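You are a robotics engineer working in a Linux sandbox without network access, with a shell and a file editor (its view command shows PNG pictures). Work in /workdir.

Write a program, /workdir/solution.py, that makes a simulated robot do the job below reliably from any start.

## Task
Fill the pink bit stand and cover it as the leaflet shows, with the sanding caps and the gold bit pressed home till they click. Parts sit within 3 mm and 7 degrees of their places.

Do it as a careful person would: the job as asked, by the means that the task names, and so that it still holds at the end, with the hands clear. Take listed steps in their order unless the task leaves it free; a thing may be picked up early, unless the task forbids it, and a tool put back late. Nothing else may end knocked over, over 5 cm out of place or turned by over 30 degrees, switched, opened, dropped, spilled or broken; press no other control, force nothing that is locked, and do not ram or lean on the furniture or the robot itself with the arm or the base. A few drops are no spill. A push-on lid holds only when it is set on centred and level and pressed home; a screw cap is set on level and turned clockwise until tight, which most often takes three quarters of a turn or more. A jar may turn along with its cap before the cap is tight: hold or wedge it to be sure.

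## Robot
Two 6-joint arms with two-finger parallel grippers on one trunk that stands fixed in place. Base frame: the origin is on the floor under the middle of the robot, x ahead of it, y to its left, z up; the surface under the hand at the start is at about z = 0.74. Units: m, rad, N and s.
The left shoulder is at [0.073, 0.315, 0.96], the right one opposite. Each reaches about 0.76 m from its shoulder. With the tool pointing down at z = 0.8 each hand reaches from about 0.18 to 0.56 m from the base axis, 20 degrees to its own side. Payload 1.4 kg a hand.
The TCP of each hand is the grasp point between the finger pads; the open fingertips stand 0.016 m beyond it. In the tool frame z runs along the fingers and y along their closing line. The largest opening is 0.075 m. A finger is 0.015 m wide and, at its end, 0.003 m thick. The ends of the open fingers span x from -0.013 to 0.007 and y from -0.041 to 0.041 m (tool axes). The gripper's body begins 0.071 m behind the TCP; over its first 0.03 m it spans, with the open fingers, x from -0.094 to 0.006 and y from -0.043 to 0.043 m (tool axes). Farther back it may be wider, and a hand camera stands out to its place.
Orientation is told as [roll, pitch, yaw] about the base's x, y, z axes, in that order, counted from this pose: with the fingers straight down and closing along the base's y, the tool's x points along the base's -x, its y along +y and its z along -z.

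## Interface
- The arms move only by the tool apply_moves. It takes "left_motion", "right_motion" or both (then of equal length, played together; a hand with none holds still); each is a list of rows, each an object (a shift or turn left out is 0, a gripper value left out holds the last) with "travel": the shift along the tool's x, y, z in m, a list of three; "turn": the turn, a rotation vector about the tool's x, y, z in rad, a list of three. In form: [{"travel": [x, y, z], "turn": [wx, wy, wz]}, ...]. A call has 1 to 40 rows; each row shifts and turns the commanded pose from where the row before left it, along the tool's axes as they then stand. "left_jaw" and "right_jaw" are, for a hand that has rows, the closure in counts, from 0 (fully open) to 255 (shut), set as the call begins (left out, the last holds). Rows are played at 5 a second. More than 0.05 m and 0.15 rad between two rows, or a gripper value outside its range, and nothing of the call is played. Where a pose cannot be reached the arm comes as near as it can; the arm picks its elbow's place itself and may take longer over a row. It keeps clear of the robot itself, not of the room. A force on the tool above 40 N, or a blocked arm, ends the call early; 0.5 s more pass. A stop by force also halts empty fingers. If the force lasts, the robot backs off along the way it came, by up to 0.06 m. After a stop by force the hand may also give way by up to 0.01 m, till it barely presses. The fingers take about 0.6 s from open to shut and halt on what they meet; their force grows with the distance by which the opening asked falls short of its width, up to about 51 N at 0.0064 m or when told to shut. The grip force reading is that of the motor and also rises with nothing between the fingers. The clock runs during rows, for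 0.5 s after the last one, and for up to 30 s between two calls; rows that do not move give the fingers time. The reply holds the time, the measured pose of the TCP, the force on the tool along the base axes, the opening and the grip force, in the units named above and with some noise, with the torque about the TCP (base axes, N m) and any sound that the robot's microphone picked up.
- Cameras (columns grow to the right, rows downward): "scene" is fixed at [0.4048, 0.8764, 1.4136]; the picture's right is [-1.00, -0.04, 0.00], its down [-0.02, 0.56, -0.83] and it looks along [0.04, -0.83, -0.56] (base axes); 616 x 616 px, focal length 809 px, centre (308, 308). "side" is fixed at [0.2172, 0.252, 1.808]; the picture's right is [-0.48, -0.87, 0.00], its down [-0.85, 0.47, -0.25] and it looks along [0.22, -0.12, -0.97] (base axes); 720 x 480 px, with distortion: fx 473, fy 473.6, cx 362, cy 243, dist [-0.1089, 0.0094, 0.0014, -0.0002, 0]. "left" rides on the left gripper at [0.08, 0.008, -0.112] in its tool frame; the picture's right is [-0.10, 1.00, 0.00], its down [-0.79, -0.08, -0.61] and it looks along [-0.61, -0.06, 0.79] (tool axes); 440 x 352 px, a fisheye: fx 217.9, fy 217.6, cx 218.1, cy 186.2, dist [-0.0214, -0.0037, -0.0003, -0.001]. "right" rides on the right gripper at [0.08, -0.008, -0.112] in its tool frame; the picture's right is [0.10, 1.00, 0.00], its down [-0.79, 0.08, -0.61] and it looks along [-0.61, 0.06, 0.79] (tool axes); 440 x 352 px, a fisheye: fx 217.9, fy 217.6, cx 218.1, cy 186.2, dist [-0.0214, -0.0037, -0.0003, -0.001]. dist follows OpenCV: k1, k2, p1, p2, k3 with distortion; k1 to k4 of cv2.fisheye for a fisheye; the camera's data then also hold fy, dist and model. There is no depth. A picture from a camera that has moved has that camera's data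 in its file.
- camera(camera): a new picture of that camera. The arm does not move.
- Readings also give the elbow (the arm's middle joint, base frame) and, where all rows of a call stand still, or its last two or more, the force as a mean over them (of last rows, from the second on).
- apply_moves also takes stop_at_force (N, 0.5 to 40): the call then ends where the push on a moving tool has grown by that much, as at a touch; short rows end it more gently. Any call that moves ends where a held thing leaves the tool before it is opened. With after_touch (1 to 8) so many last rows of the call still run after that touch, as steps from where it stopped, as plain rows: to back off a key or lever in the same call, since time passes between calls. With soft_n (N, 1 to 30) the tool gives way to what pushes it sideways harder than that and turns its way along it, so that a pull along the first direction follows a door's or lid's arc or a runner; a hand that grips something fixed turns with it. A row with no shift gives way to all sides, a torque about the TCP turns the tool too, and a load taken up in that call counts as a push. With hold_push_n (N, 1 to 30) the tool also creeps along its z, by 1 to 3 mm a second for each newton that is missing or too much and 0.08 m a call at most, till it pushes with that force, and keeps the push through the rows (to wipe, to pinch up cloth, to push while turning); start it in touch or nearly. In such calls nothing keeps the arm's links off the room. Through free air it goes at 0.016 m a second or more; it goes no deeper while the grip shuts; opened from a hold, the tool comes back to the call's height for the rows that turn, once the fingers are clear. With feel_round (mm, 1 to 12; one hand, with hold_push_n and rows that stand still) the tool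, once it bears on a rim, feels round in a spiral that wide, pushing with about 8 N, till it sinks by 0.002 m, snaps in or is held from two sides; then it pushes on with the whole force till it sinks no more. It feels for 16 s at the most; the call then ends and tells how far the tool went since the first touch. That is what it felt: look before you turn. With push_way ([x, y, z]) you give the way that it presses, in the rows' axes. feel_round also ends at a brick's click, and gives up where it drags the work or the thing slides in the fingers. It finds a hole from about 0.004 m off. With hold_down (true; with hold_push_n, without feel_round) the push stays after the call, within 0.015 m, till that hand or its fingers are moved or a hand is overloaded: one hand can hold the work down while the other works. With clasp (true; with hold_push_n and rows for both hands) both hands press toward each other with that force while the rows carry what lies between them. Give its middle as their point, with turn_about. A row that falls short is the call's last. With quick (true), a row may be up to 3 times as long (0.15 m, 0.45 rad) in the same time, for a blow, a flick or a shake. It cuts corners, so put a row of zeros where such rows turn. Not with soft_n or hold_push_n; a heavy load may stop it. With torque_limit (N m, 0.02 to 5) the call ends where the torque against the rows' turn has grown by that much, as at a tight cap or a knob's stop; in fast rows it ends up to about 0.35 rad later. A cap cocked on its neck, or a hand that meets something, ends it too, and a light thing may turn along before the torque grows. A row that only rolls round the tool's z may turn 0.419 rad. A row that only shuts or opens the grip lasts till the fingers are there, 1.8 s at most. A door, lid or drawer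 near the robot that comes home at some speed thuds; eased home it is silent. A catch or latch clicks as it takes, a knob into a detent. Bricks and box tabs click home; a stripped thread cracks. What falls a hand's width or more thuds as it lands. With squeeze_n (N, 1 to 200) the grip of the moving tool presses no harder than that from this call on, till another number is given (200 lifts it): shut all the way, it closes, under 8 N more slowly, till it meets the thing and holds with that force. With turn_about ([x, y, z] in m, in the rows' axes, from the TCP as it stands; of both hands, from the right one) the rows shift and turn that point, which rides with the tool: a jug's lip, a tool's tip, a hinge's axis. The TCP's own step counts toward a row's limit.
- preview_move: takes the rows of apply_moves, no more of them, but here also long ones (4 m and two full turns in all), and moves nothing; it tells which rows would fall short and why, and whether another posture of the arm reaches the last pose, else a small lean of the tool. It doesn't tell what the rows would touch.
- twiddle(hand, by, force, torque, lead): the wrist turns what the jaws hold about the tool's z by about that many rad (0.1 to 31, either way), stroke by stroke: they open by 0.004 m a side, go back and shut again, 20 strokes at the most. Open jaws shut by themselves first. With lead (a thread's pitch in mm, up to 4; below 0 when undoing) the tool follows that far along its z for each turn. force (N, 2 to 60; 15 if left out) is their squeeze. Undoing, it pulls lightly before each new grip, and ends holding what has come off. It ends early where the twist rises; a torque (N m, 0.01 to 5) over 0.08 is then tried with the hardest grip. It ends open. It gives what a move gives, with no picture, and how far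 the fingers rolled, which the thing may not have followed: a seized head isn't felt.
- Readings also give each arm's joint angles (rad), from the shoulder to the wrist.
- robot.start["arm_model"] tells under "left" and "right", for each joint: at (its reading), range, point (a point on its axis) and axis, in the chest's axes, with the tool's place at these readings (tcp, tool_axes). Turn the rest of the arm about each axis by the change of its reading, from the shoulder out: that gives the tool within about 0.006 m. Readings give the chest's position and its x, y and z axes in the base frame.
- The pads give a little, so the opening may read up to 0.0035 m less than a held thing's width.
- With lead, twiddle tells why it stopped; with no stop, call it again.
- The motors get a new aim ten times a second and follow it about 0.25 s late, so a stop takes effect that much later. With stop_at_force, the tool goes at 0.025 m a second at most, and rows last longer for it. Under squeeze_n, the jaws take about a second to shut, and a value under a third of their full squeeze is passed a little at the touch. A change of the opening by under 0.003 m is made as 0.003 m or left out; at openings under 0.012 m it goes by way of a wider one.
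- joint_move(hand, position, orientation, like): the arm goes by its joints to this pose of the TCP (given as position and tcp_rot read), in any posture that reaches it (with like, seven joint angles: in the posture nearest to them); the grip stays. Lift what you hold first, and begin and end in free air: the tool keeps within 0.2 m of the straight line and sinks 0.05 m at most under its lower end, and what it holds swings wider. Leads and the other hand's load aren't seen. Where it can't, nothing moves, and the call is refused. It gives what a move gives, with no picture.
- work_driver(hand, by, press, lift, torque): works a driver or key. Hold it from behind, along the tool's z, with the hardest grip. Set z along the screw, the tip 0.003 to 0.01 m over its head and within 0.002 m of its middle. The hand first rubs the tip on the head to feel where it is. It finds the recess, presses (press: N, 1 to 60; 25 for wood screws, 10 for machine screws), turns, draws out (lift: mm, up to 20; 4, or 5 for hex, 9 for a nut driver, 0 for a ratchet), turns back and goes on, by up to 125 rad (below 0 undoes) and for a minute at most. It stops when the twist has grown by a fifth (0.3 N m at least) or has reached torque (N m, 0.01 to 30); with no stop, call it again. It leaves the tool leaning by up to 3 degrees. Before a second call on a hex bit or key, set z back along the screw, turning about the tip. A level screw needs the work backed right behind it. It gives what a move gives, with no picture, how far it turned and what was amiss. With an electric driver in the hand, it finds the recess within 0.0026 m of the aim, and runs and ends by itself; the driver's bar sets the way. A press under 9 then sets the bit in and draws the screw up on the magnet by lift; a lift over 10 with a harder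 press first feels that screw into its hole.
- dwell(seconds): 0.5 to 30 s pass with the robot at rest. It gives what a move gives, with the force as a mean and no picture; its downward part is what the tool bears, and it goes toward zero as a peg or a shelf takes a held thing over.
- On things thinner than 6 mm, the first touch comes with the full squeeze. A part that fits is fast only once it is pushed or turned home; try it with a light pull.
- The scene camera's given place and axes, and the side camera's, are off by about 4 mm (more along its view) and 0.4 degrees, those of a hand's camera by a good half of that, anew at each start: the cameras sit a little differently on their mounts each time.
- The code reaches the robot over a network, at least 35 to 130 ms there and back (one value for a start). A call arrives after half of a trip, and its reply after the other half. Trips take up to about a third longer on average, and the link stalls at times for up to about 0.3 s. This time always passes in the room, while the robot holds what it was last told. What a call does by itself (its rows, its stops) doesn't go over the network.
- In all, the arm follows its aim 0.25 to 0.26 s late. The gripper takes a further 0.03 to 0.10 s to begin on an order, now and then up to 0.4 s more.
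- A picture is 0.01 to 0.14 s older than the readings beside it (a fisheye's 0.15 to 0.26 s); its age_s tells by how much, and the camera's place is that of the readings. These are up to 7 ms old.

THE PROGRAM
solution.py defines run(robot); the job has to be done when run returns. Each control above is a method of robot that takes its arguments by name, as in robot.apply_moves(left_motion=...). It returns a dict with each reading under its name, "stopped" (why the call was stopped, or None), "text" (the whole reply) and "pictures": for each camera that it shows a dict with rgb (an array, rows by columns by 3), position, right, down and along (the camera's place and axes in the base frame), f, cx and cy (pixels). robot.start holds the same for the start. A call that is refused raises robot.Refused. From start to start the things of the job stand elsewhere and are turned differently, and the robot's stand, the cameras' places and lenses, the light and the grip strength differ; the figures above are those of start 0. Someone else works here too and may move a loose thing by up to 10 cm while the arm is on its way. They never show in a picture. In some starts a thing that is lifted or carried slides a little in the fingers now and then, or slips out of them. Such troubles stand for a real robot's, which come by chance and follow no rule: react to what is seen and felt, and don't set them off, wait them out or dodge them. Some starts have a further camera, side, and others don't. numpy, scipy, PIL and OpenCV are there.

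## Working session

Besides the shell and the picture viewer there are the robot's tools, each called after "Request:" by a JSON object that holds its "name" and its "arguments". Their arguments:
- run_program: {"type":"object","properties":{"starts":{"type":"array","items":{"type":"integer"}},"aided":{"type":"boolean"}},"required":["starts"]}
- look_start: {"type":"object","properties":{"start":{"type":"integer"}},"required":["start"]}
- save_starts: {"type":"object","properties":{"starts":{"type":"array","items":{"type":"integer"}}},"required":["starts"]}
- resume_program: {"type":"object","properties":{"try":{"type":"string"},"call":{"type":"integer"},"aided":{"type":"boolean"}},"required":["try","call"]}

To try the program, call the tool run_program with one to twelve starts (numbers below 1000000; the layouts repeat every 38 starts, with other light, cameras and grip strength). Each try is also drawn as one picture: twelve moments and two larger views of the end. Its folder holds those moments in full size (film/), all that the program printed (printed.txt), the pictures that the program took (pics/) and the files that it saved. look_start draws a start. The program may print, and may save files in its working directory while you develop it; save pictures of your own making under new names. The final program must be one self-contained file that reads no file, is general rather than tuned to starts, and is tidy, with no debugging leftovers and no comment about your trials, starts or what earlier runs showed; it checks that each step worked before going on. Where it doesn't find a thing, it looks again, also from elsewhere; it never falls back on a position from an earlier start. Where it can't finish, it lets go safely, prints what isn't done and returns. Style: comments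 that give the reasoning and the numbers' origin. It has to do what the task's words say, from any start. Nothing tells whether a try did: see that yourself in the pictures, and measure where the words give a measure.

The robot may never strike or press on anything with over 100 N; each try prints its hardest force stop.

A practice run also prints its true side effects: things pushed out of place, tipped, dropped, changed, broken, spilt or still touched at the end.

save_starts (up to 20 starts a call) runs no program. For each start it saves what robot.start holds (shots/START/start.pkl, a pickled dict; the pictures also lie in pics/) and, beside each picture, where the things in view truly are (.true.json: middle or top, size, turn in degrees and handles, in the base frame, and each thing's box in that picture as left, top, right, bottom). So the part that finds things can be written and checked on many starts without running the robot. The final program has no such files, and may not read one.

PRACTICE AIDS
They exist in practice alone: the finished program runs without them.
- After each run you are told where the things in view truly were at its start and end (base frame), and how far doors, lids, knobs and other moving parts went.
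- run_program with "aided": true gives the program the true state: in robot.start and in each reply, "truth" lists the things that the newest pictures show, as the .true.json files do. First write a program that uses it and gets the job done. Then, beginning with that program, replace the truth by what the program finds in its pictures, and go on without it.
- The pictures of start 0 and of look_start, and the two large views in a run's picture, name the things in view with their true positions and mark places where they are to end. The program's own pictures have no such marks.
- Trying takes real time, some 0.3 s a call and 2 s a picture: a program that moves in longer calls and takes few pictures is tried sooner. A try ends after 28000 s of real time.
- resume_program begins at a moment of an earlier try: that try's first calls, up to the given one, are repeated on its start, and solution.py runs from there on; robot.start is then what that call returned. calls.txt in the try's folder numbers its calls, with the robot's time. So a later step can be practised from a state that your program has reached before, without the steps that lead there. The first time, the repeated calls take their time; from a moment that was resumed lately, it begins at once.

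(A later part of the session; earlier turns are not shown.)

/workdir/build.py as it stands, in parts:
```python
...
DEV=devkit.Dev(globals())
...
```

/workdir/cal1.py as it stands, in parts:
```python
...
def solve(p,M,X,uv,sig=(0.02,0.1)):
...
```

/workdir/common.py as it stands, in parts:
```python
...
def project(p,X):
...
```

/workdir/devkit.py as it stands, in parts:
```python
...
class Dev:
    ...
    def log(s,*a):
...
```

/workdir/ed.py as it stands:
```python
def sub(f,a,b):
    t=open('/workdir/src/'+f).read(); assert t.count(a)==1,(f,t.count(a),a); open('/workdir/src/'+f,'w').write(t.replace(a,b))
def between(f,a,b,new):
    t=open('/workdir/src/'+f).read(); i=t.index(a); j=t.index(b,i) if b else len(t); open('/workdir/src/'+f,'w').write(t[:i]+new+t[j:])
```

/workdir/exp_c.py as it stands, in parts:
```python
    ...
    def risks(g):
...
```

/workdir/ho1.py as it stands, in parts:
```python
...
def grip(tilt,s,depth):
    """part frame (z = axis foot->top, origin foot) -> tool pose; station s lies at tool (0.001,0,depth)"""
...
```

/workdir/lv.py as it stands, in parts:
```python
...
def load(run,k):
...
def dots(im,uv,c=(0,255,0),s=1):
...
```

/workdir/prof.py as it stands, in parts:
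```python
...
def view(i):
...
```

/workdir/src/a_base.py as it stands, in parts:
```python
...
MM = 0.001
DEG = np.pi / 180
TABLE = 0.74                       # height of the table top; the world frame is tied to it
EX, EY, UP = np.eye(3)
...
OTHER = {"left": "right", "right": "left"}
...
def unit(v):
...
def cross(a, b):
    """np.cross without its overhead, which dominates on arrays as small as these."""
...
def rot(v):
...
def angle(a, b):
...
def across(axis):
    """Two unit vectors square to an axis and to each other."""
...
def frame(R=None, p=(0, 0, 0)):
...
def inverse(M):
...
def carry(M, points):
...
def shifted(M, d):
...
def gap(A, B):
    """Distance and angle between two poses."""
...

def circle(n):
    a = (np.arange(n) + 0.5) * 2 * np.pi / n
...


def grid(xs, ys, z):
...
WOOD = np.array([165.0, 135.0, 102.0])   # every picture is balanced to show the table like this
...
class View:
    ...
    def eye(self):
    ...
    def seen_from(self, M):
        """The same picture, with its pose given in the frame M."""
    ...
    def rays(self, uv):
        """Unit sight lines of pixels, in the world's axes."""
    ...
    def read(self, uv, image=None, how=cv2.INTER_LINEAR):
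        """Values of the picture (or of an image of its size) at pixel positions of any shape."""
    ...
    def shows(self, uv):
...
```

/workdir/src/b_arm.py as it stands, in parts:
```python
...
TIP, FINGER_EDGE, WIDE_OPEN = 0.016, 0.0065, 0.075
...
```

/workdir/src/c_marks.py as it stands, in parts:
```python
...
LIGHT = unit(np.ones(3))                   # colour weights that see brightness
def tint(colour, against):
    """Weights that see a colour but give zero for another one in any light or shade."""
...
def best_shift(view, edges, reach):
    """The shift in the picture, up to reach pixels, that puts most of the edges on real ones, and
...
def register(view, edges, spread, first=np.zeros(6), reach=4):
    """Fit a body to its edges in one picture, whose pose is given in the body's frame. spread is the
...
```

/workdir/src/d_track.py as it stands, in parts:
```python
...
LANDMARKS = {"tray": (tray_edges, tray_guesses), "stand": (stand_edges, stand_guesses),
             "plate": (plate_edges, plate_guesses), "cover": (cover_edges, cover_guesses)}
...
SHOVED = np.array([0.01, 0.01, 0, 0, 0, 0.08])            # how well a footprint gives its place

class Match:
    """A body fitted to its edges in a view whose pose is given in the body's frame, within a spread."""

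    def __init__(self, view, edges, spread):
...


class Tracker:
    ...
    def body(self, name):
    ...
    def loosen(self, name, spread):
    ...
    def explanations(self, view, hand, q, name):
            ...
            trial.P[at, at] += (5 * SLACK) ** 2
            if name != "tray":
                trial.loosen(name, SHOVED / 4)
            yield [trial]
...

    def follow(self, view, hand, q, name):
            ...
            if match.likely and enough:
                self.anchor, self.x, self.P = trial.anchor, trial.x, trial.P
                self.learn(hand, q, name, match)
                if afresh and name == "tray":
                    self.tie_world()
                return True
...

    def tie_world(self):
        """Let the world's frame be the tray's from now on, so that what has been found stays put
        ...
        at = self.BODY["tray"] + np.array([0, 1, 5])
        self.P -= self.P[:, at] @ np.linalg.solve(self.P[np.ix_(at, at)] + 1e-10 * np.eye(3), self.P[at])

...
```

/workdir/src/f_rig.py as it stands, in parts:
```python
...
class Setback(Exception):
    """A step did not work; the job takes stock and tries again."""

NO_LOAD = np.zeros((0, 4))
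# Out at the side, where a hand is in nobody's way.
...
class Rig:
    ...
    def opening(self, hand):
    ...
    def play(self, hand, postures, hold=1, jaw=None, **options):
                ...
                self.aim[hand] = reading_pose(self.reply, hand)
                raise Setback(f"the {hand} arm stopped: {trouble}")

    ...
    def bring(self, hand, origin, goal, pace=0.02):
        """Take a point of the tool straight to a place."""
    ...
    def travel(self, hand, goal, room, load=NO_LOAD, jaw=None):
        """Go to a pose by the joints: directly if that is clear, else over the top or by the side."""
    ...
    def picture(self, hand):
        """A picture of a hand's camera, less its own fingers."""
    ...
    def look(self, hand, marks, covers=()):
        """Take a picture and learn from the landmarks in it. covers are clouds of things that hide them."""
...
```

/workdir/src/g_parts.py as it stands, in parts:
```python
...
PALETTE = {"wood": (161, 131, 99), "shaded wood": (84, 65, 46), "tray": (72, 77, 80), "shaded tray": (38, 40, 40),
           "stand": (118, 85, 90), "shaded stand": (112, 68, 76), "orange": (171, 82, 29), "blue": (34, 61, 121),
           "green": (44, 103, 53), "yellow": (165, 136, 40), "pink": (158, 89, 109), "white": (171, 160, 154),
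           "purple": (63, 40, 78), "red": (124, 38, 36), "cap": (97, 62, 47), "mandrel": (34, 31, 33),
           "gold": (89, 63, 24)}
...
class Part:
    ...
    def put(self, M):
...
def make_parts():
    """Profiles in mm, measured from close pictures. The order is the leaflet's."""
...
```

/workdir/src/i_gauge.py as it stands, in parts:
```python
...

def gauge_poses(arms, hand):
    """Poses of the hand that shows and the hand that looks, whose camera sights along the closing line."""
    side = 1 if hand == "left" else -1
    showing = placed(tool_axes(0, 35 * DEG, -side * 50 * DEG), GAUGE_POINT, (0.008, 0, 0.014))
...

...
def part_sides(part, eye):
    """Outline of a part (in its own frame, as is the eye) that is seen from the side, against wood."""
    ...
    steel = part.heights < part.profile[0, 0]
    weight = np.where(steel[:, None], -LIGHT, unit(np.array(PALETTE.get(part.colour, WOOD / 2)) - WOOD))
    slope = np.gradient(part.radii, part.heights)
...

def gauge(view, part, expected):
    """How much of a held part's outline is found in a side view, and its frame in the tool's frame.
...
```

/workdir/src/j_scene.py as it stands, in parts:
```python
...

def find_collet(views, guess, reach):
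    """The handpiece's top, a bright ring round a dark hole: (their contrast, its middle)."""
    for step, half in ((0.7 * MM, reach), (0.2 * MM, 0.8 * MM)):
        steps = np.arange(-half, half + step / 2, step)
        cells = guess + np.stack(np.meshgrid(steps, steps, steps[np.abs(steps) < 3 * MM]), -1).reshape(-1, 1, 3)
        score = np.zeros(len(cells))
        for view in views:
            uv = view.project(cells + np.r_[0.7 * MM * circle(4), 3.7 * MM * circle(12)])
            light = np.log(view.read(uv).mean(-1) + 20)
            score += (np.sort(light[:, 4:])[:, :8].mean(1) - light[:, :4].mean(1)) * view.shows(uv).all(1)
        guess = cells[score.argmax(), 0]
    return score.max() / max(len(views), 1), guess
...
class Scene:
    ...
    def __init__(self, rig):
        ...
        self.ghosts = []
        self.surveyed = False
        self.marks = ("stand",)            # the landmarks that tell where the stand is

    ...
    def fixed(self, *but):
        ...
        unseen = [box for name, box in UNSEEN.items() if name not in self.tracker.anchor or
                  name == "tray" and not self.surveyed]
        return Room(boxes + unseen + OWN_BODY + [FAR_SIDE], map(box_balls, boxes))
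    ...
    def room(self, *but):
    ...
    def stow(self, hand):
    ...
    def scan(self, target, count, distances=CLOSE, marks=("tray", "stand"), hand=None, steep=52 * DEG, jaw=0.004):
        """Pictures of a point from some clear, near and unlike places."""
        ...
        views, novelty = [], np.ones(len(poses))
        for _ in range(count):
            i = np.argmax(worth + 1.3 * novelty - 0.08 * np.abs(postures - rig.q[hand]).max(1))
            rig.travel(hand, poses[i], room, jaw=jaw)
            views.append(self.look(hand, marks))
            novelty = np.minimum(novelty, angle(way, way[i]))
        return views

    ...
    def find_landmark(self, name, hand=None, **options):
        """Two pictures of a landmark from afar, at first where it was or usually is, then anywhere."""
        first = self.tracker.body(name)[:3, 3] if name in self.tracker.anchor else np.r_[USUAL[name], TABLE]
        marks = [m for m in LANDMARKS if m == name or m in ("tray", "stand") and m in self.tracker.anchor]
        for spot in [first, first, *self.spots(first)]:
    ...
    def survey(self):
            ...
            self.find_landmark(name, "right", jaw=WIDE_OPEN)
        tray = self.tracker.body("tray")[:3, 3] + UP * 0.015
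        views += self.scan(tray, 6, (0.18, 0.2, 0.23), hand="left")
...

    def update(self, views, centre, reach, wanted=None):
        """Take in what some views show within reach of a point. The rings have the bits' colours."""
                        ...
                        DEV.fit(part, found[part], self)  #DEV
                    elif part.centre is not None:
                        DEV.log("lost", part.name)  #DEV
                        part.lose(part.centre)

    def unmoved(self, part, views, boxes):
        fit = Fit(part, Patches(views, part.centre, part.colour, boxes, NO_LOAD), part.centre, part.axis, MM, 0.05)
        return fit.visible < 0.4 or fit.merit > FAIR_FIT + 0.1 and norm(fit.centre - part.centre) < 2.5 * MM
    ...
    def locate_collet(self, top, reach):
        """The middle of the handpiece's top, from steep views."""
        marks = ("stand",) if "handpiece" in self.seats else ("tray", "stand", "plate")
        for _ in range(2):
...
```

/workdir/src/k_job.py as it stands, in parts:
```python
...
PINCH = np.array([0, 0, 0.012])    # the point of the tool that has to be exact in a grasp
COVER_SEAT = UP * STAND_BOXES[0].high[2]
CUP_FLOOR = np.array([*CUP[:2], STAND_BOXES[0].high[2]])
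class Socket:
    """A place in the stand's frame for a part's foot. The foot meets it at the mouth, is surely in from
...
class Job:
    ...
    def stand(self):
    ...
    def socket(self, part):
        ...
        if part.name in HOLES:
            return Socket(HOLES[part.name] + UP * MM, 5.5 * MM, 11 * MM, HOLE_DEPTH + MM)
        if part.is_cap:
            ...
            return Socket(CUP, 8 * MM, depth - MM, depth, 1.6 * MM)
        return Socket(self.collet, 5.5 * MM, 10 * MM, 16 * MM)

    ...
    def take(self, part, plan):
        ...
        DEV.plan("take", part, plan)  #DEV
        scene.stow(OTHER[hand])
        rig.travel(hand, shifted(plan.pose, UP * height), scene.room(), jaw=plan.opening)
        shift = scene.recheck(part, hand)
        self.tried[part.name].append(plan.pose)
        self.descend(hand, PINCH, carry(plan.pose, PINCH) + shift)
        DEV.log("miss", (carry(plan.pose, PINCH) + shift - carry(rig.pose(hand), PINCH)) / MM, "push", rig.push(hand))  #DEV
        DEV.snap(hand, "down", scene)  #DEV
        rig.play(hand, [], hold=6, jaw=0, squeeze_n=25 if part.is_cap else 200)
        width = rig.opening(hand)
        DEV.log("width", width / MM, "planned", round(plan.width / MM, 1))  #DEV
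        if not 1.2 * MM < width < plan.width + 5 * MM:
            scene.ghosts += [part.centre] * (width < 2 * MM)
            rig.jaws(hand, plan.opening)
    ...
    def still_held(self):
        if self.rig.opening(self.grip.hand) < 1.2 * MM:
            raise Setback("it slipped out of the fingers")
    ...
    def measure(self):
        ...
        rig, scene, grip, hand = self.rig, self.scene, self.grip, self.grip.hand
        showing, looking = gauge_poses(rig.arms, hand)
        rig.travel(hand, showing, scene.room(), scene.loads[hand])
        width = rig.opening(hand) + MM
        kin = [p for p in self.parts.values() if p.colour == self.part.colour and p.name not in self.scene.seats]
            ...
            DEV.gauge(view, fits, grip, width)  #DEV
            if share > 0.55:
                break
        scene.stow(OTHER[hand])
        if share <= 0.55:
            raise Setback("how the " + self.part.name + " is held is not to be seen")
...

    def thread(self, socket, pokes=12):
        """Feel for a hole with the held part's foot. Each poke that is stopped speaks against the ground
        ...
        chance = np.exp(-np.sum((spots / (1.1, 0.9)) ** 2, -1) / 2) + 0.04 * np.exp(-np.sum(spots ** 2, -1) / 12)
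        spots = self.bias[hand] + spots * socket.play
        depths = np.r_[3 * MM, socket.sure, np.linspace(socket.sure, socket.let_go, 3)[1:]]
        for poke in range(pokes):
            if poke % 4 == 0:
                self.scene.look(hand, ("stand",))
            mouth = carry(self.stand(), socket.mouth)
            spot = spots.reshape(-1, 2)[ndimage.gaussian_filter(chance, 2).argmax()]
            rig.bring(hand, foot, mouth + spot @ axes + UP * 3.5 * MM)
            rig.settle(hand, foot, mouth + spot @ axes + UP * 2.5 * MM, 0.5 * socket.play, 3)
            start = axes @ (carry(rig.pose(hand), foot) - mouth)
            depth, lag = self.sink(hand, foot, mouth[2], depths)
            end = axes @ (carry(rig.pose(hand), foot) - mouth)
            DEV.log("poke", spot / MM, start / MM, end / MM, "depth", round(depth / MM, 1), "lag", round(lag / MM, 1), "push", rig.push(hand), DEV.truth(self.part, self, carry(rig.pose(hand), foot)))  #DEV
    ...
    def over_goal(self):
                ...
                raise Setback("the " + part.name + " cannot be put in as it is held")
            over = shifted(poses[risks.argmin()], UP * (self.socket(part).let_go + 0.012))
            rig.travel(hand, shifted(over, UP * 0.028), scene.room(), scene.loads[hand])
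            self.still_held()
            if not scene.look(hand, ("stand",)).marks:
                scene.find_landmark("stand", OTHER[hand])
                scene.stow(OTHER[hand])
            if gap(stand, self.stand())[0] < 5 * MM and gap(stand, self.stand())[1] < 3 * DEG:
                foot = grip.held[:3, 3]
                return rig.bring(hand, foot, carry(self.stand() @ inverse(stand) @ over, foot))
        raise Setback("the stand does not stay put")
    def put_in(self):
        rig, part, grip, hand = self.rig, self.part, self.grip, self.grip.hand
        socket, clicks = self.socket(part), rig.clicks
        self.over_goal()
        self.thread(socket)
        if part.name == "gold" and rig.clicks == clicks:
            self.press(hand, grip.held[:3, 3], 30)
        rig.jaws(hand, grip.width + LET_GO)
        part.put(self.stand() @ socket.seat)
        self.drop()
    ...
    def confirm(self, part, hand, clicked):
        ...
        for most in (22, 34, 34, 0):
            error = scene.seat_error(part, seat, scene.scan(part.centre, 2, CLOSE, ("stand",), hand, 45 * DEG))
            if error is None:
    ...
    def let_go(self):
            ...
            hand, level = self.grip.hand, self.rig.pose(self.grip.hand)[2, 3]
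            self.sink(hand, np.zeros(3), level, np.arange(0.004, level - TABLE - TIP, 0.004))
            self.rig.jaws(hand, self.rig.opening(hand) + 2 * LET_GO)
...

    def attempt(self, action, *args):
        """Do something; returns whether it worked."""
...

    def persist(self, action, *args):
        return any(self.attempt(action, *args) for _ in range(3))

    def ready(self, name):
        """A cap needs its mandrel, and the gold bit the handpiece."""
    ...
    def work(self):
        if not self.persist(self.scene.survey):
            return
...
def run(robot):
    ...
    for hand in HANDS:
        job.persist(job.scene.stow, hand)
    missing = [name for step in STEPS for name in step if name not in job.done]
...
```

```bash
cd /workdir; for r in 028_start1 028_start8; do awk '/^=====/{n=$2" "$3} /^goal risk/{s=$5} /^poke/{sub(/poke/,""); gsub(/  +/," "); print n,"s"s,$0} ' runs/$r/log.txt | awk '{k=$1$2; c[k]++; if(c[k]<=5) print}' | cut -c1-110; done
```

```text
blue 1 s29  [-0.5 0. ] [-0.5 0.4] [0.4 0. ] depth 10.1 lag 0.9 push -0.6 
orange 1 s60  [-0.2 0. ] [0.1 0.2] [ 0.2 -0.1] depth 11.5 lag -0.5 push 1.6 
green 1 s53  [-0.1 -0. ] [-0.2 -0.4] [ 0.1 -0.1] depth 9.8 lag 1.2 push 0.8 
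pink 1 s36  [-0.5 0. ] [ 0. -0.3] [ 0.5 -0.3] depth 4.3 lag 3.9 push 5.8 
pink 1 s36  [-1. 0.2] [-0.7 0.2] [0.5 0.2] depth 10.7 lag 0.3 push 0.9 
yellow 2 s53  [-0. -0.] [-0.2 -0.5] [0.1 0.1] depth 11.0 lag -0.0 push 1.0 
white 7 s52  [-0.2 0. ] [ 0.3 -0.5] [ 0.8 -0.2] depth 8.8 lag 2.2 push 4.9 
small mandrel s36  [ 0. -0.] [-0.5 -0.3] [ 0.2 -0.3] depth 8.2 lag 2.8 push 0.7 
medium mandrel s41  [ 0. -0.1] [-0.3 0.3] [0.1 0. ] depth 9.8 lag 1.2 push 0.8 
large mandrel s57  [ 0.1 -0. ] [0.2 0.4] [ 0.8 -0.4] depth 10.6 lag 0.4 push 1.4 
small cap s55  [ 0.1 -0.1] [ 0.4 -0.3] [ 0.4 -0.1] depth 8.5 lag 0.5 push 1.8 
medium cap s53  [ 0.3 -0.2] [ 0.3 -0.4] [ 0. -0.6] depth 12.0 lag -0.0 push 0.6 
large cap s65  [ 0.1 -0.1] [-0. 0.1] [-0.2 0.1] depth 12.8 lag -0.8 push 2.1 
red 9 s53  [ 0.1 -0. ] [-0. -0.6] [-0.2 -0.8] depth 9.5 lag 1.5 push 2.5 
handpiece 1 s30  [ 0.3 -0.2] [ 0. -0.1] [ 2.6 -0.7] depth 39.8 lag 1.5 push 0.3 
gold 1 s28  [ 0.5 -0.3] [ 1.3 -0.1] [5.5 0.4] depth 5.9 lag 4.1 push 5.9 
gold 8 s63  [ 2. -0.1] [4.1 0.6] [8.3 0.6] depth -4.6 lag 7.6 push 6.8 
gold 8 s63  [ 2. -0.1] [ 2.4 -0.5] [4.5 0.1] depth -1.9 lag 4.9 push 4.1 
gold 8 s63  [1.5 0.2] [2.2 0.1] [4.9 1.2] depth -1.7 lag 4.7 push 4.0 
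gold 8 s63  [ 1. -0.1] [ 1. -0.4] [ 3.8 -0.4] depth -2.1 lag 5.1 push 2.9 
gold 8 s63  [1.5 0.7] [2.5 0.8] [5.3 1. ] depth -1.5 lag 4.5 push 3.8 
orange 1 s8  [-0.5 0. ] [ 1.2 -0.5] [0.6 0.3] depth 11.0 lag 0.0 push 0.8 
blue 1 s8  [-0.2 0.1] [0.1 0.4] [ 0.5 -0.1] depth 10.5 lag 0.5 push 1.4 
green 1 s10  [0.1 0. ] [-0.3 0.1] [ 0.1 -0.2] depth 10.0 lag 1.0 push 1.0 
white 1 s24  [ 0.1 -0.1] [-0.5 0.5] [ 0.3 -0.2] depth 8.0 lag 3.0 push 1.6 
yellow 2 s54  [ 0.1 -0.1] [-0. 0.3] [ 0.9 -0.2] depth 9.7 lag 1.3 push 1.9 
pink 2 s55  [ 0.3 -0.1] [1. 0.1] [ 0.9 -0.4] depth 8.9 lag 2.1 push 1.3 
small mandrel s8  [ 0.5 -0.2] [ 1.7 -0.2] [ 0.5 -0. ] depth 9.7 lag 1.3 push 0.8 
medium mandrel s61  [ 0.5 -0.2] [ 0.4 -1.3] [0.6 0.1] depth 3.2 lag 2.3 push 4.4 
medium mandrel s61  [-0.2 -0.2] [-0.3 -0.2] [0.5 0.9] depth 3.7 lag 1.8 push 6.3 
medium mandrel s61  [ 1.5 -0.4] [ 1.4 -0.6] [1.2 0. ] depth 4.1 lag 1.4 push 7.3 
medium mandrel s61  [-1. -0.2] [-0.9 -0.2] [-0.1 -0.4] depth 4.9 lag 3.3 push 6.1 
medium mandrel s61  [2. 0.3] [2.2 0.3] [2.3 0.7] depth 3.3 lag 2.2 push 9.0 
large mandrel s56  [ 0.1 -0.5] [-0. -0.3] [ 0.8 -0.6] depth 8.6 lag 2.4 push 1.9 
small cap s49  [ 0.3 -0.5] [ 0.3 -0.3] [ 3.8 -2.6] depth 4.0 lag 5.0 push 5.9 
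small cap s49  [ 1. -0.8] [ 0.8 -1. ] [ 4.8 -4. ] depth 4.0 lag 5.0 push 4.8 
small cap s49  [-1. -0.5] [-1.1 -0.5] [ 1.2 -1.1] depth 3.2 lag 2.8 push 4.2 
small cap s49  [0.6 0.8] [0.3 0.9] [2.9 0.8] depth 3.6 lag 2.4 push 5.7 
small cap s49  [-0.7 -1.8] [-1.2 -2. ] [ 3.9 -4.3] depth 4.1 lag 4.9 push 5.0 
large cap s-39  [ 0.3 -0.5] [ 0.2 -0.8] [ 0.3 -1.1] depth 10.3 lag 1.7 push 1.0 
medium cap s55  [-0.5 0. ] [-0.3 0.7] [0.4 0.2] depth 11.6 lag 0.4 push 1.4 
red 1 s-5  [ 0.3 -0.6] [ 0.5 -0.8] [ 0.5 -0. ] depth 11.0 lag 0.0 push 1.4 
purple 1 s63  [ 0.3 -0.4] [ 1.2 -1.9] [ 0.5 -0.7] depth 11.6 lag -0.6 push 1.9 
handpiece 1 s20  [-0.3 0. ] [0.2 0.3] [-0.1 -0.5] depth 19.1 lag 5.6 push 8.2 
gold 1 s34  [ 0.4 -0.5] [ 0.1 -0.5] [6.1 2. ] depth 3.2 lag 4.5 push 3.8 
gold 1 s34  [ 1.1 -0.5] [ 2.5 -0.2] [6.6 1. ] depth 2.2 lag 5.5 push 2.8 
gold 1 s34  [ 0.9 -0.5] [ 0. -0.2] [ 0.7 -0.6] depth 7.9 lag 2.1 push 1.1 
```

```bash
cd /workdir; L=runs/028_start8/log.txt; sed -n '/===== medium mandrel 1/,/===== large mandrel 1/p' $L | grep -v "look" | cut -c1-130 | grep -v "^poke.*depth [34]"; sed -n '/===== small cap 1/,/===== medium cap 1/p' $L | grep -v "^poke" | cut -c1-150; sed -n '/===== small cap 6/,/===== medium cap 5/p' $L | grep  "fit\|gauge\|poke" | cut -c1-150; sed -n '/===== gold 5/,/===== gold 9/p' runs/028_start1/log.txt | grep "fit\|gauge\|^take\|width" | cut -c1-150
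```

```text
===== medium mandrel 1 t 653.8
  fit medium mandrel m0.66 [426, 258, 745] [0.36, 0.92, -0.12] err [ 1.  -0.5 -0.2] tilt 97
options [(np.float64(0.16), 'medium mandrel', True)]
take medium mandrel left risk 0.16 slant 60 w 9.4 open 26 z [-0.22, -0.56, -0.8] foot [30.3  0.  31.6] h [1.6]
recheck 0.57 1.0 [ 0.8 -0.   0. ] ['tray', 'stand']
miss [-0.4 -0.1  0.4] push -1.2
  [v103 down l  call 370]
width 9.2 planned 9.4
  [v104 gauge r  call 376]
  gauge medium mandrel 0.94 foot shift [-0.5 -0.   0.9] swing 1
  gauge large mandrel 0.84 foot shift [-0.6  0.   1.3] swing -1
goal risk 0.0 slant 61
poke [-0.7 -1.4] [-1.2 -1.3] [-0.8 -1.1] depth 12.1 lag -1.1 push 1.5 
seat medium mandrel 0.82 0.7 2.56 [ 0.9  1.2 -1.8] 3
===== large mandrel 1 t 773.7
===== small cap 1 t 885.3
  [v126 look l t call 506]
  [v127 look l ts call 508]
  [v128 look l t call 510]
  fit small cap m0.53 [550, 103, 745] [0.99, -0.16, -0.0] err [ 2.  -0.8 -0.2] tilt 90
options [(np.float64(2.15), 'small cap', True), (np.float64(0.24), 'small cap', False)]
take small cap left risk 0.14 slant 117 w 14.6 open 31 z [0.03, -0.01, -1.0] foot [ 3.2 -7.3 13. ] h [1.2]
  [v129 look l t call 512]
recheck 0.56 0.92 [-0.   0.4  0. ] ['tray']
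miss [ 1.2 -0.   1.5] push -0.5
  [v130 down l  call 518]
width 14.4 planned 14.6
lay small cap left risk 0.06 slant 117 w 14.6 open 21 z [-0.05, -0.03, -1.0] foot [ 3.2 -7.3 13. ] h [2.2]
  [v131 look l t call 523]
===== small cap 2 t 928.2
  [v132 look l t call 531]
  [v133 look l  call 533]
  [v134 look l  call 535]
  fit small cap m0.56 [310, 453, 745] [-0.42, 0.91, -0.0] err [ 1.7  3.3 -0.2] tilt 90
options [(np.float64(0.12), 'small cap', True)]
take small cap left risk 0.12 slant 53 w 9.6 open 32 z [0.25, -0.54, -0.8] foot [ 8.3  0.  19.8] h [1.1]
  [v135 look l  call 537]
recheck 0.42 1.0 [ 1.6 -0.8  0. ] []
miss [-0.2 -0.2  0.1] push 2.1
  [v136 down l  call 544]
width 8.8 planned 9.6
  [v137 gauge r  call 550]
  gauge small cap 0.79 foot shift [ 0.4 -0.   3.2] swing -4
  gauge medium cap 0.54 foot shift [1.4 0.  1.7] swing -2
goal risk 0.0 slant 49
  [v138 look l s call 553]
  [v139 look l  call 555]
  [v140 look l  call 582]
  [v141 look l s call 616]
again: the small cap did not go in
  [v142 gauge r  call 648]
  gauge small cap 0.83 foot shift [ 0.1  0.  -0.4] swing 3
  gauge medium cap 0.54 foot shift [ 0.9  0.  -1.5] swing 2
goal risk 0.0 slant 53
  [v143 look l s call 651]
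  [v144 look l  call 653]
  [v145 look l  call 682]
  [v146 look l s call 713]
!!!!! SETBACK the small cap did not go in
lay small cap left risk 0.06 slant 53 w 9.8 open 16 z [-0.46, 0.39, -0.8] foot [ 8.8  0.  22.6] h [3.1]
  [v147 look l  call 747]
===== medium cap 1 t 1192.6
  fit small cap m0.56 [269, 449, 745] [-0.78, 0.63, 0.01] err [ 2.6  0.6 -0.1] tilt 90
  [v177 gauge r  call 868]
  gauge small cap 0.76 foot shift [-0.4  0.   1.9] swing 0
  gauge medium cap 0.56 foot shift [0.3 0.  0.7] swing 0
poke [ 0.3 -0.6] [ 0.2 -0.3] [ 0.  -0.4] depth 7.7 lag 1.3 push 0.8 
  fit gold m0.75 [264, -460, 744] [0.45, 0.89, 0.11] 
take gold right risk 0.08 slant 47 w 6.6 open 24 z [-0.27, -0.53, -0.8] foot [22.3  0.  35. ] h [0.6]
width 5.1 planned 6.6
  [v618 gauge l  call 1995]
  gauge gold 0.4 foot shift [-3.8 -0.  -7. ] swing 21
  [v619 gauge l  call 1997]
  gauge gold 0.53 foot shift [-1.3 -0.  -2.4] swing 7
  [v620 gauge l  call 1999]
  gauge gold 0.52 foot shift [-5.2  0.  -2.1] swing -2
  fit gold m0.76 [270, -451, 743] [-0.5, -0.86, -0.01] 
take gold right risk 0.11 slant 55 w 6.6 open 21 z [0.29, 0.5, -0.81] foot [23.7  0.  31. ] h [0.2]
width 5.1 planned 6.6
  [v629 gauge l  call 2036]
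  gauge gold 0.38 foot shift [-7.8  0.  -3.4] swing 11
  [v630 gauge l  call 2038]
  gauge gold 0.52 foot shift [-5.8 -0.   0.6] swing -2
  [v631 gauge l  call 2040]
  gauge gold 0.55 foot shift [-4.2 -0.  -0.3] swing 8
  fit gold m0.81 [268, -399, 744] [0.45, 0.89, 0.07] 
take gold right risk 0.09 slant 49 w 6.6 open 23 z [-0.27, -0.53, -0.8] foot [21.3  0.  32.5] h [0.3]
width 5.3 planned 6.6
  [v638 gauge l  call 2067]
  gauge gold 0.65 foot shift [-3.2  0.  -3.4] swing 14
  [v647 gauge l  call 2159]
  gauge gold 0.67 foot shift [ 5.1 -0.  -1. ] swing -1
```

```bash
cd /workdir; cat > gv.py <<'E'
"""gauge crops: python gv.py RUN:id ..."""
from lv import *
PARTS=make_parts(); ims=[]
for a in sys.argv[1:]:
    run,k=a.split(':'); v=load(run,int(k))
    if v.tag=='gauge':
        im,f=crop(v,np.array([0.008,0,0.018]),0.03,260); sh,M,n=max(v.fits,key=lambda f:f[0]); L=v.seen_from(M)
        dots(im,f(carry(M,part_sides(PARTS[n],L.eye).point))[::2]); a+=' %.2f'%sh
    else:
        im,f=crop(v,carry(v.poses[v.camera],(0.012,0,0.025)),0.03,260)
    cv2.putText(im,a[4:],(3,250),0,0.45,(0,255,255),1); ims.append(im)
sheet(ims,5)
E
python gv.py 028_start8:{104,137,142,177,140} 028_start1:{592,593,618,619,631,638,647,595} 028_start8:{263,106}
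```

```text
(no output)
```

View /workdir/view/a.png

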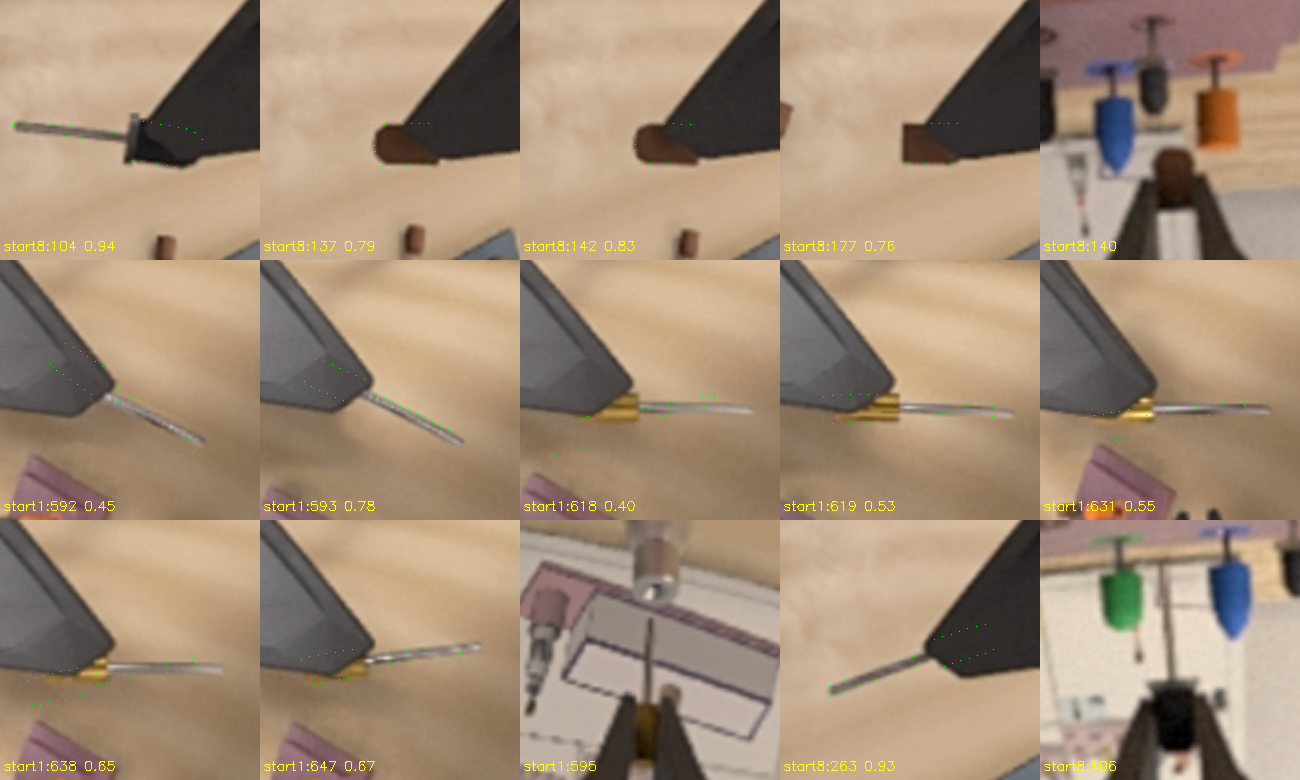

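```bash
cd /workdir; cat > ga3.py <<'E'
from lv import *
import os,re,i_gauge
PARTS=make_parts(); V=[]
for run in sorted(os.listdir('runs')):
    if not os.path.exists(f'runs/{run}/log.txt'): continue
    for k in re.findall(r'\[v(\d+) gauge',open(f'runs/{run}/log.txt').read()):
        v=load(run,int(k)); V.append((run,int(k),v,max(v.fits,key=lambda f:f[0])))
def rounding(view,part,held):
    local=view.seen_from(held); sideways=unit(cross(UP,local.eye))
    along,aside=np.arange(-2,3.6,0.25)*MM,np.linspace(-1,1,41)*(part.radius+0.8*MM)
    red=local.read(local.project(along[:,None,None]*UP+aside[:,None]*sideways))[...,0]
    cover=np.clip((red[0].mean()-red)/(red[0].mean()-red[-4:,12:-12].mean()),0,1)
    width,middle=cover.mean(1),cover[:,14:-14].mean(1)
    return np.sum(middle*width[-3:].mean()/middle[-3:].mean()-width)*0.25*MM/part.radius
if __name__=='__main__':
  for run,k,v,(sh,M,n) in V:
    p=PARTS[n]
    if p.is_cap: print(run,k,n,round(sh,2),'rounding %.3f'%rounding(v,p,M))
  res=[]
  for run,k,v,(sh,M,n) in V:
    p=PARTS[n]
    if not p.is_bit: continue
    r=[]
    for W in [-LIGHT,unit([-1,0,1]),unit([-1,-0.1,0.85])]:
        i_gauge.STEEL=W; v.shared={}; s,H=gauge(v,p,v.expected); r.append((s,*((H-M)[[0,2],3]/MM)))
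    res.append(r)
    if min(x[0] for x in r)<0.65 or np.abs(np.array(r)[:,1:]).max()>0.6: print(run,k,n,*['%.2f (%.1f %.1f)'%x for x in r])
  res=np.array(res); np.set_printoptions(precision=2); print(len(res),np.median(res,0))
E
python - <<'E'
from ed import *
sub('i_gauge.py','''    weight = np.where(steel[:, None], -LIGHT, unit(np.array(PALETTE.get(part.colour, WOOD / 2)) - WOOD))''','''    colour = np.array(PALETTE[part.colour], float)
    weight = np.where(steel[:, None], STEEL, tint(colour, WOOD) if part.colour == "gold" else unit(colour - WOOD))''')
sub('i_gauge.py','''

def gauge_poses''','''STEEL = unit([-1, 0, 1])           # metal may be darker or brighter than the wood, but is never as red


def gauge_poses''')
E
OMP_NUM_THREADS=1 python ga3.py
```

```text
028_start1 158 medium cap 0.84 rounding 0.008
028_start1 173 small cap 0.75 rounding -0.001
028_start1 186 medium cap 0.75 rounding -0.004
028_start1 199 large cap 0.92 rounding 0.011
028_start8 137 small cap 0.79 rounding 0.111
028_start8 142 small cap 0.83 rounding 0.104
028_start8 159 large cap 0.93 rounding 0.020
028_start8 177 small cap 0.76 rounding 0.003
028_start8 190 medium cap 0.53 rounding 0.003
028_start8 191 medium cap 0.56 rounding -0.016
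019_start0 32 orange 0.37 (0.0 0.0) 0.20 (10.1 -0.5) 0.21 (10.1 -0.5)
019_start0 33 orange 0.25 (0.0 0.0) 0.07 (7.6 -11.4) 0.15 (8.3 -12.4)
019_start0 39 green 0.75 (0.0 0.0) 0.39 (3.1 1.6) 0.49 (0.4 -0.2)
019_start0 95 orange 0.46 (0.0 0.0) 0.36 (-0.8 0.7) 0.40 (-0.3 0.7)
019_start0 96 orange 0.39 (0.0 0.0) 0.06 (4.5 4.0) 0.06 (4.4 4.0)
028_start1 105 white 0.63 (0.0 0.0) 0.73 (7.2 4.9) 0.65 (7.4 5.1)
028_start1 147 large mandrel 0.53 (0.0 0.0) 0.81 (1.9 1.9) 0.74 (1.8 1.7)
028_start1 592 gold 0.55 (-0.8 -6.0) 0.86 (2.9 -0.1) 0.84 (3.0 -0.0)
028_start1 618 gold 0.57 (6.6 6.1) 0.78 (5.8 7.1) 0.72 (5.9 7.2)
028_start1 619 gold 0.60 (-2.7 -1.8) 0.83 (3.4 2.5) 0.82 (3.5 2.4)
028_start1 620 gold 0.40 (6.9 0.2) 0.75 (7.2 3.0) 0.60 (7.6 3.3)
028_start1 629 gold 0.45 (6.7 7.9) 0.84 (7.4 6.9) 0.83 (7.4 7.1)
028_start1 630 gold 0.55 (0.1 -0.0) 0.94 (8.6 6.3) 0.91 (8.6 6.3)
028_start1 631 gold 0.55 (0.0 0.0) 0.80 (4.0 4.2) 0.80 (4.2 4.3)
028_start1 638 gold 0.52 (0.1 -0.1) 0.84 (4.7 4.7) 0.81 (4.8 4.7)
028_start1 647 gold 0.73 (0.1 0.0) 0.83 (2.2 0.9) 0.83 (2.4 1.0)
028_start8 214 purple 0.76 (0.0 0.0) 0.85 (-3.0 -1.5) 0.84 (-2.9 -1.4)
41 [[ 0.78  0.    0.  ]
 [ 0.85  0.01 -0.05]
 [ 0.84  0.01 -0.03]]
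```

```bash
cd /workdir; cat > ga4.py <<'E'
from ga3 import *
ims=[]
for run,k,v,(sh,M,n) in V:
    if (run[-1],k) in [('0',39),('1',105),('1',147),('1',592),('1',618),('1',630),('8',214),('8',190),('8',191),('0',95)] and run>'019':
        v.shared={}; s,H=gauge(v,PARTS[n],v.expected); im,f=crop(v,np.array([0.012,0,0.022]),0.03,260)
        dots(im,f(carry(H,part_sides(PARTS[n],v.seen_from(H).eye).point))[::2]); cv2.putText(im,f'{run[-1]} {k} {s:.2f}',(3,250),0,0.45,(0,255,255),1); ims.append(im)
sheet(ims,5)
E
OMP_NUM_THREADS=1 python ga4.py
```

```text
(no output)
```

View /workdir/view/a.png

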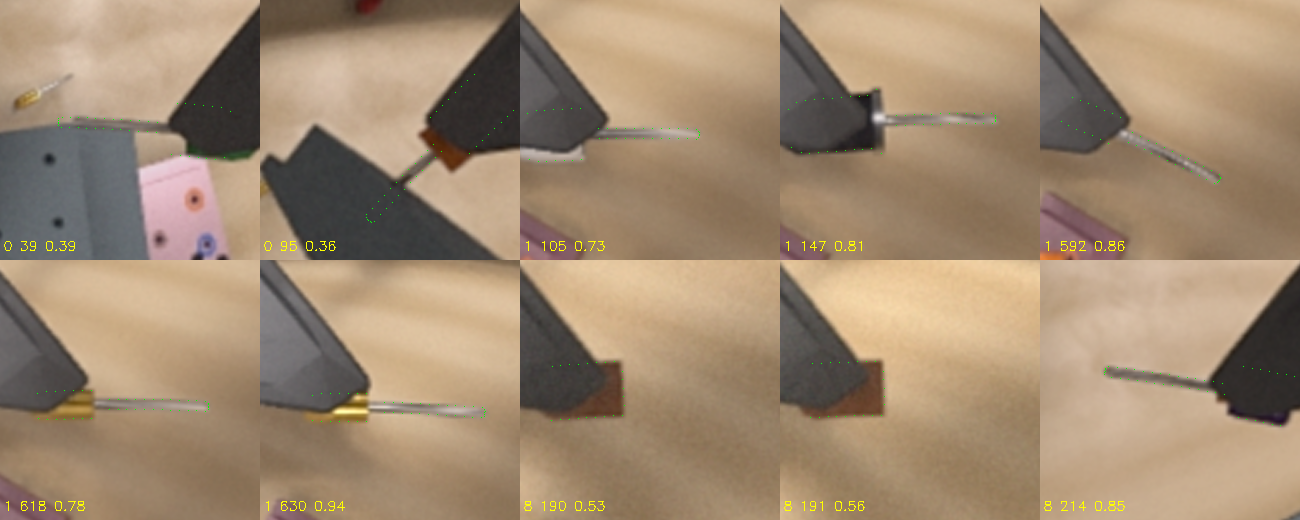

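```bash
cd /workdir; python - <<'E'
from ed import *
# gauge
between('i_gauge.py','def gauge(view',None,'''def rounding(view, cap, held):
    """How much is missing at the corners of the end that is taken for a cap's foot, as a share of
    its radius squared, twice: 0 to 0.02 for the square open end, 0.1 for the closed one."""
    local = view.seen_from(held)
    along, aside = np.arange(-2, 3.6, 0.25) * MM, np.linspace(-1, 1, 41) * (cap.radius + 0.8 * MM)
    red = local.read(local.project(along[:, None, None] * UP + aside[:, None] * unit(cross(UP, local.eye))))[..., 0]
    covered = np.clip((red[0].mean() - red) / (red[0].mean() - red[-4:, 12:-12].mean()), 0, 1)
    width, middle = covered.mean(1), covered[:, 14:-14].mean(1)
    return np.sum(middle * width[-3:].mean() / middle[-3:].mean() - width) * 0.25 * MM / cap.radius


def gauge(view, part, expected):
    """How much of a held part's outline is found in a side view, and its frame in the tool's frame.
    It may have slid, swung about the middle of the grip, or been taken the other way round."""
    flip = frame(rot(EY * np.pi), UP * 2 * part.middle)
    pivot, tries = np.array([0, 0, 0.008]), []
    for start, doubt in [(expected, 0)] + [(expected @ flip, 20)] * part.is_bit:
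        for swing in np.arange(-42, 43, 3) * DEG:
            M = frame(rot(EY * swing), pivot) @ frame(None, -pivot) @ start
            local = view.seen_from(M)
            shift, votes = best_shift(local, part_sides(part, local.eye), 14)
            ray = view.rays(view.project(M[:3, 3]) + shift)
            tries.append((votes - 6 * abs(swing) - doubt, frame(M[:3, :3], view.eye - ray * view.eye[1] / ray[1])))
    M = max(tries, key=lambda t: t[0])[1]
    local = view.seen_from(M)
    edges = part_sides(part, local.eye)
    in_plane = np.kron(np.eye(2), M[:3, :3].T) * [1.5 * MM, 1e-5, 1.5 * MM, 1e-4, 0.06, 1e-4]
    motion, _, agreeing = register(local, edges, in_plane @ in_plane.T, reach=5)
    seen, M = local.shows(local.project(carry(motion, edges.point))).sum(), M @ motion
    return agreeing.sum() / (seen + 3), M @ flip if part.is_cap and rounding(view, part, M) > 0.06 else M
''')
# rig
sub('f_rig.py','''                raise Setback(f"the {hand} arm stopped: {trouble}")''','''                if len(postures) or self.reply["stopped"]:
                    raise Setback(f"the {hand} arm stopped: {trouble}")''')
# tracker
sub('d_track.py','''            if name != "tray":
                trial.loosen(name, SHOVED / 4)''','''            trial.loosen(name, SHOVED / 4)''')
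sub('d_track.py','''                self.anchor, self.x, self.P = trial.anchor, trial.x, trial.P
''','''                first = not self.anchor
                self.anchor, self.x, self.P = trial.anchor, trial.x, trial.P
''')
sub('d_track.py','''                if afresh and name == "tray":
                    self.tie_world()''','''                if first:
                    self.tie_world(name)''')
between('d_track.py','    def tie_world','        self.P -= self.P[:, at] @ np.linalg.solve(self.P[np.ix_','''    def tie_world(self, name):
        """Let the world's frame be the first landmark's, so that what has been found stays put while
        the arms are still being learnt."""
        at = self.BODY[name] + np.array([0, 1, 5])
''')
sub('d_track.py','''

class Match:''','''TOUCHED = SHOVED / 30                                     # how far a landmark may go when it is touched


class Match:''')
# scene
sub('j_scene.py','''def find_collet(views, guess, reach):
    """The handpiece's top, a bright ring round a dark hole: (their contrast, its middle)."""
    for step, half in ((0.7 * MM, reach), (0.2 * MM, 0.8 * MM)):
        steps = np.arange(-half, half + step / 2, step)
        cells = guess + np.stack(np.meshgrid(steps, steps, steps[np.abs(steps) < 3 * MM]), -1).reshape(-1, 1, 3)
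''','''def find_collet(views, guess, reach):
    """The handpiece's top, a bright ring round a dark hole: (their contrast, its middle). One view
    tells nothing of the distance, which then stays as guessed."""
    for step, half in ((0.7 * MM, reach), (0.2 * MM, 0.8 * MM)):
        steps = np.arange(-half, half + step / 2, step)
        if len(views) == 1:
            shifts = grid(steps, steps, 0)[..., :2] @ np.array(across(unit(guess - views[0].eye)))
        else:
            shifts = np.stack(np.meshgrid(steps, steps, steps[np.abs(steps) < 3 * MM]), -1)
        cells = guess + shifts.reshape(-1, 1, 3)
''')
sub('j_scene.py','''        for _ in range(count):
            i = np.argmax(worth + 1.3 * novelty - 0.08 * np.abs(postures - rig.q[hand]).max(1))
            rig.travel(hand, poses[i], room, jaw=jaw)
            views.append(self.look(hand, marks))
            novelty = np.minimum(novelty, angle(way, way[i]))
        return views''','''        for _ in range(count + 3):
            i = np.argmax(worth + 1.3 * novelty - 0.08 * np.abs(postures - rig.q[hand]).max(1))
            novelty = np.minimum(novelty, angle(way, way[i]))
            if attempt(rig.travel, hand, poses[i], room, NO_LOAD, jaw):
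                views.append(self.look(hand, marks))
            if len(views) == count:
                break
        return views''')
sub('f_rig.py','''NO_LOAD = np.zeros''','''def attempt(action, *args):
    """Do something; returns whether it worked."""
    try:
        action(*args)
        return True
    except Setback as setback:
        print("Setback:", setback)
        DEV.log("!!!!! SETBACK", setback)  #DEV
        return False


def persist(action, *args):
    return any(attempt(action, *args) for _ in range(3))


NO_LOAD = np.zeros''')
between('j_scene.py','''        tray = self.tracker.body("tray")[:3, 3] + UP * 0.015''','    def update(','''        self.survey_parts(views)

    def survey_parts(self, views=()):
        """The parts are in the tray or spilt round it."""
        middle = self.tracker.body("tray")[:3, 3] + UP * 0.015
        views = [*views, *self.scan(middle, 6, (0.18, 0.2, 0.23), hand="left")]
        self.update([view for view in views if "tray" in view.marks], middle, 0.19)
        self.surveyed = self.tracker.body("tray")

''')
sub('j_scene.py','''        self.surveyed = False
''','''        self.surveyed = None               # where the tray was when all round it was last looked over
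''')
sub('j_scene.py','''name == "tray" and not self.surveyed]''','''name == "tray" and self.surveyed is None]''')
sub('j_scene.py','''            if part.centre is not None:
                self.update(self.scan(part.centre, 3), part.centre, 0.06, part)
''','''            if part.centre is not None:
                self.update(self.scan(part.centre, 3), part.centre, 0.06, part)
            if not alike(self.surveyed, self.tracker.body("tray")):        # and so has what was in it
                self.survey_parts()
                continue
''')
sub('a_base.py','''def circle(n):''','''def alike(A, B):
    """Whether two frames differ by no more than a landmark's do from picture to picture."""
    distance, turn = gap(A, B)
    return distance < 6 * MM and turn < 4 * DEG


def circle(n):''')
sub('j_scene.py','''marks = ("stand",) if "handpiece" in self.seats''','''marks = self.marks if "handpiece" in self.seats''')
sub('j_scene.py','''        marks = [m for m in LANDMARKS if m == name or m in ("tray", "stand") and m in self.tracker.anchor]''','''        marks = [m for m in LANDMARKS if m == name or m in ("tray", *self.marks) and m in self.tracker.anchor]''')
# job
t=open('src/k_job.py').read()
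t=t.replace('1.2 * MM < width','EMPTY < width').replace('(width < 2 * MM)','(width <= EMPTY)').replace('< 1.2 * MM:','< EMPTY:').replace('self.attempt(','attempt(').replace('self.persist(','persist(').replace('job.persist(','persist(')
open('src/k_job.py','w').write(t)
between('k_job.py','    def attempt(self','    def ready(','')
sub('k_job.py','''COVER_SEAT =''','''EMPTY = 0.5 * MM                   # shut jaws read 0.1 mm, and 1 mm on a shank
COVER_SEAT =''')
sub('k_job.py','''        self.tried[part.name].append(plan.pose)
''','')
sub('k_job.py','''        scene.stow(OTHER[hand])
        rig.travel(hand, shifted(plan.pose, UP * height), scene.room(), jaw=plan.opening)
''','''        self.tried[part.name].append(plan.pose)
        scene.stow(OTHER[hand])
        rig.travel(hand, shifted(plan.pose, UP * height), scene.room(), jaw=plan.opening)
''')
sub('k_job.py','''        width = rig.opening(hand)
        DEV.log("width", width / MM, "planned"''','''        self.tracker.loosen("tray", TOUCHED)
        width = rig.opening(hand)
        DEV.log("width", width / MM, "planned"''')
sub('k_job.py','''        showing, looking = gauge_poses(rig.arms, hand)
''','''        showing, looking = gauge_poses(rig.arms, hand)
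        scene.stow(OTHER[hand])
''')
sub('k_job.py','if share > 0.55:','if share > 0.5:'); sub('k_job.py','if share <= 0.55:','if share <= 0.5:')
sub('k_job.py','UP * MM, 5.5 * MM, 11 * MM,','UP * MM, 6.5 * MM, 11 * MM,')
sub('k_job.py','Socket(self.collet, 5.5 * MM, 10 * MM, 16 * MM)','Socket(self.collet, 7 * MM, 11 * MM, 16 * MM)')
sub('k_job.py','''        depths = np.r_[3 * MM, socket.sure, np.linspace(socket.sure, socket.let_go, 3)[1:]]
        for poke in range(pokes):
            if poke % 4 == 0:
                self.scene.look(hand, ("stand",))
            mouth = carry(self.stand(), socket.mouth)
''','''        for poke in range(pokes):
            if poke % 3 == 0 or self.part.name == "gold":
                self.watch_goal()
            socket = self.socket(self.part)
            mouth = carry(self.stand(), socket.mouth)
''')
sub('k_job.py','''        spots = self.bias[hand] + spots * socket.play
''','''        spots = self.bias[hand] + spots * self.socket(self.part).play
''')
sub('k_job.py','''            depth, lag = self.sink(hand, foot, mouth[2], depths)
''','''            depth, lag = self.sink(hand, foot, mouth[2], np.r_[3 * MM, np.linspace(5.5 * MM, socket.let_go, 3)])
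            self.tracker.loosen("stand", TOUCHED / 2)
''')
sub('k_job.py','''    def thread(self, socket, pokes=12):''','''    def watch_goal(self):
        """A picture of the holding hand; returns whether it tells where the goal is. The handpiece
        leans anew whenever it is touched, so its collet is sighted itself."""
        view = self.scene.look(self.grip.hand, self.scene.marks)
        if self.part.name != "gold":
            return bool(view.marks)
        contrast, found = find_collet([view], carry(self.stand(), self.collet), 6 * MM)
        DEV.log("collet sighted", round(contrast, 2), (found - carry(self.stand(), self.collet)) / MM)  #DEV
        if contrast > 0.2:
            self.collet = carry(inverse(self.stand()), found)
        return contrast > 0.2

    def thread(self, pokes=12):''')
sub('k_job.py','''            if not scene.look(hand, ("stand",)).marks:
                scene.find_landmark("stand", OTHER[hand])
                scene.stow(OTHER[hand])
            if gap(stand, self.stand())[0] < 5 * MM and gap(stand, self.stand())[1] < 3 * DEG:
                foot = grip.held[:3, 3]
                return rig.bring(hand, foot, carry(self.stand() @ inverse(stand) @ over, foot))''','''            if not self.watch_goal():
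                scene.find_landmark("stand", OTHER[hand])
                scene.stow(OTHER[hand])
            if alike(stand, self.stand()):
                return rig.bring(hand, grip.held[:3, 3], carry(self.stand(), self.socket(part).mouth) + UP * 0.012)''')
sub('k_job.py','''            over = shifted(poses[risks.argmin()], UP * (self.socket(part).let_go + 0.012))
            rig.travel(hand, shifted(over, UP * 0.028), scene.room(), scene.loads[hand])''','''            over = shifted(poses[risks.argmin()], UP * (self.socket(part).let_go + 0.04))
            rig.travel(hand, over, scene.room(), scene.loads[hand])''')
sub('k_job.py','''        socket, clicks = self.socket(part), rig.clicks
        self.over_goal()
        self.thread(socket)
''','''        clicks = rig.clicks
        self.over_goal()
        self.thread()
''')
sub('k_job.py','part.put(self.stand() @ socket.seat)','part.put(self.stand() @ self.socket(part).seat)')
sub('k_job.py','''CLOSE, ("stand",), hand, 45 * DEG))''','''CLOSE, scene.marks, hand, 45 * DEG))''')
sub('k_job.py','''        scene.look(hand, ("stand",))
        top =''','''        scene.look(hand, scene.marks)
        top =''')
sub('k_job.py','''            self.sink(hand, np.zeros(3), level, np.arange(0.004, level - TABLE - TIP, 0.004))''','''            attempt(self.sink, hand, np.zeros(3), level, np.arange(0.004, level - TABLE - TIP, 0.004))''')
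E
grep -n "def attempt" -B3 -A3 src/f_rig.py | head -20; python build.py dev
```

```text
7-    """A step did not work; the job takes stock and tries again."""
8-
9-
10:def attempt(action, *args):
11-    """Do something; returns whether it worked."""
12-    try:
13-        action(*args)
2654 lines
```

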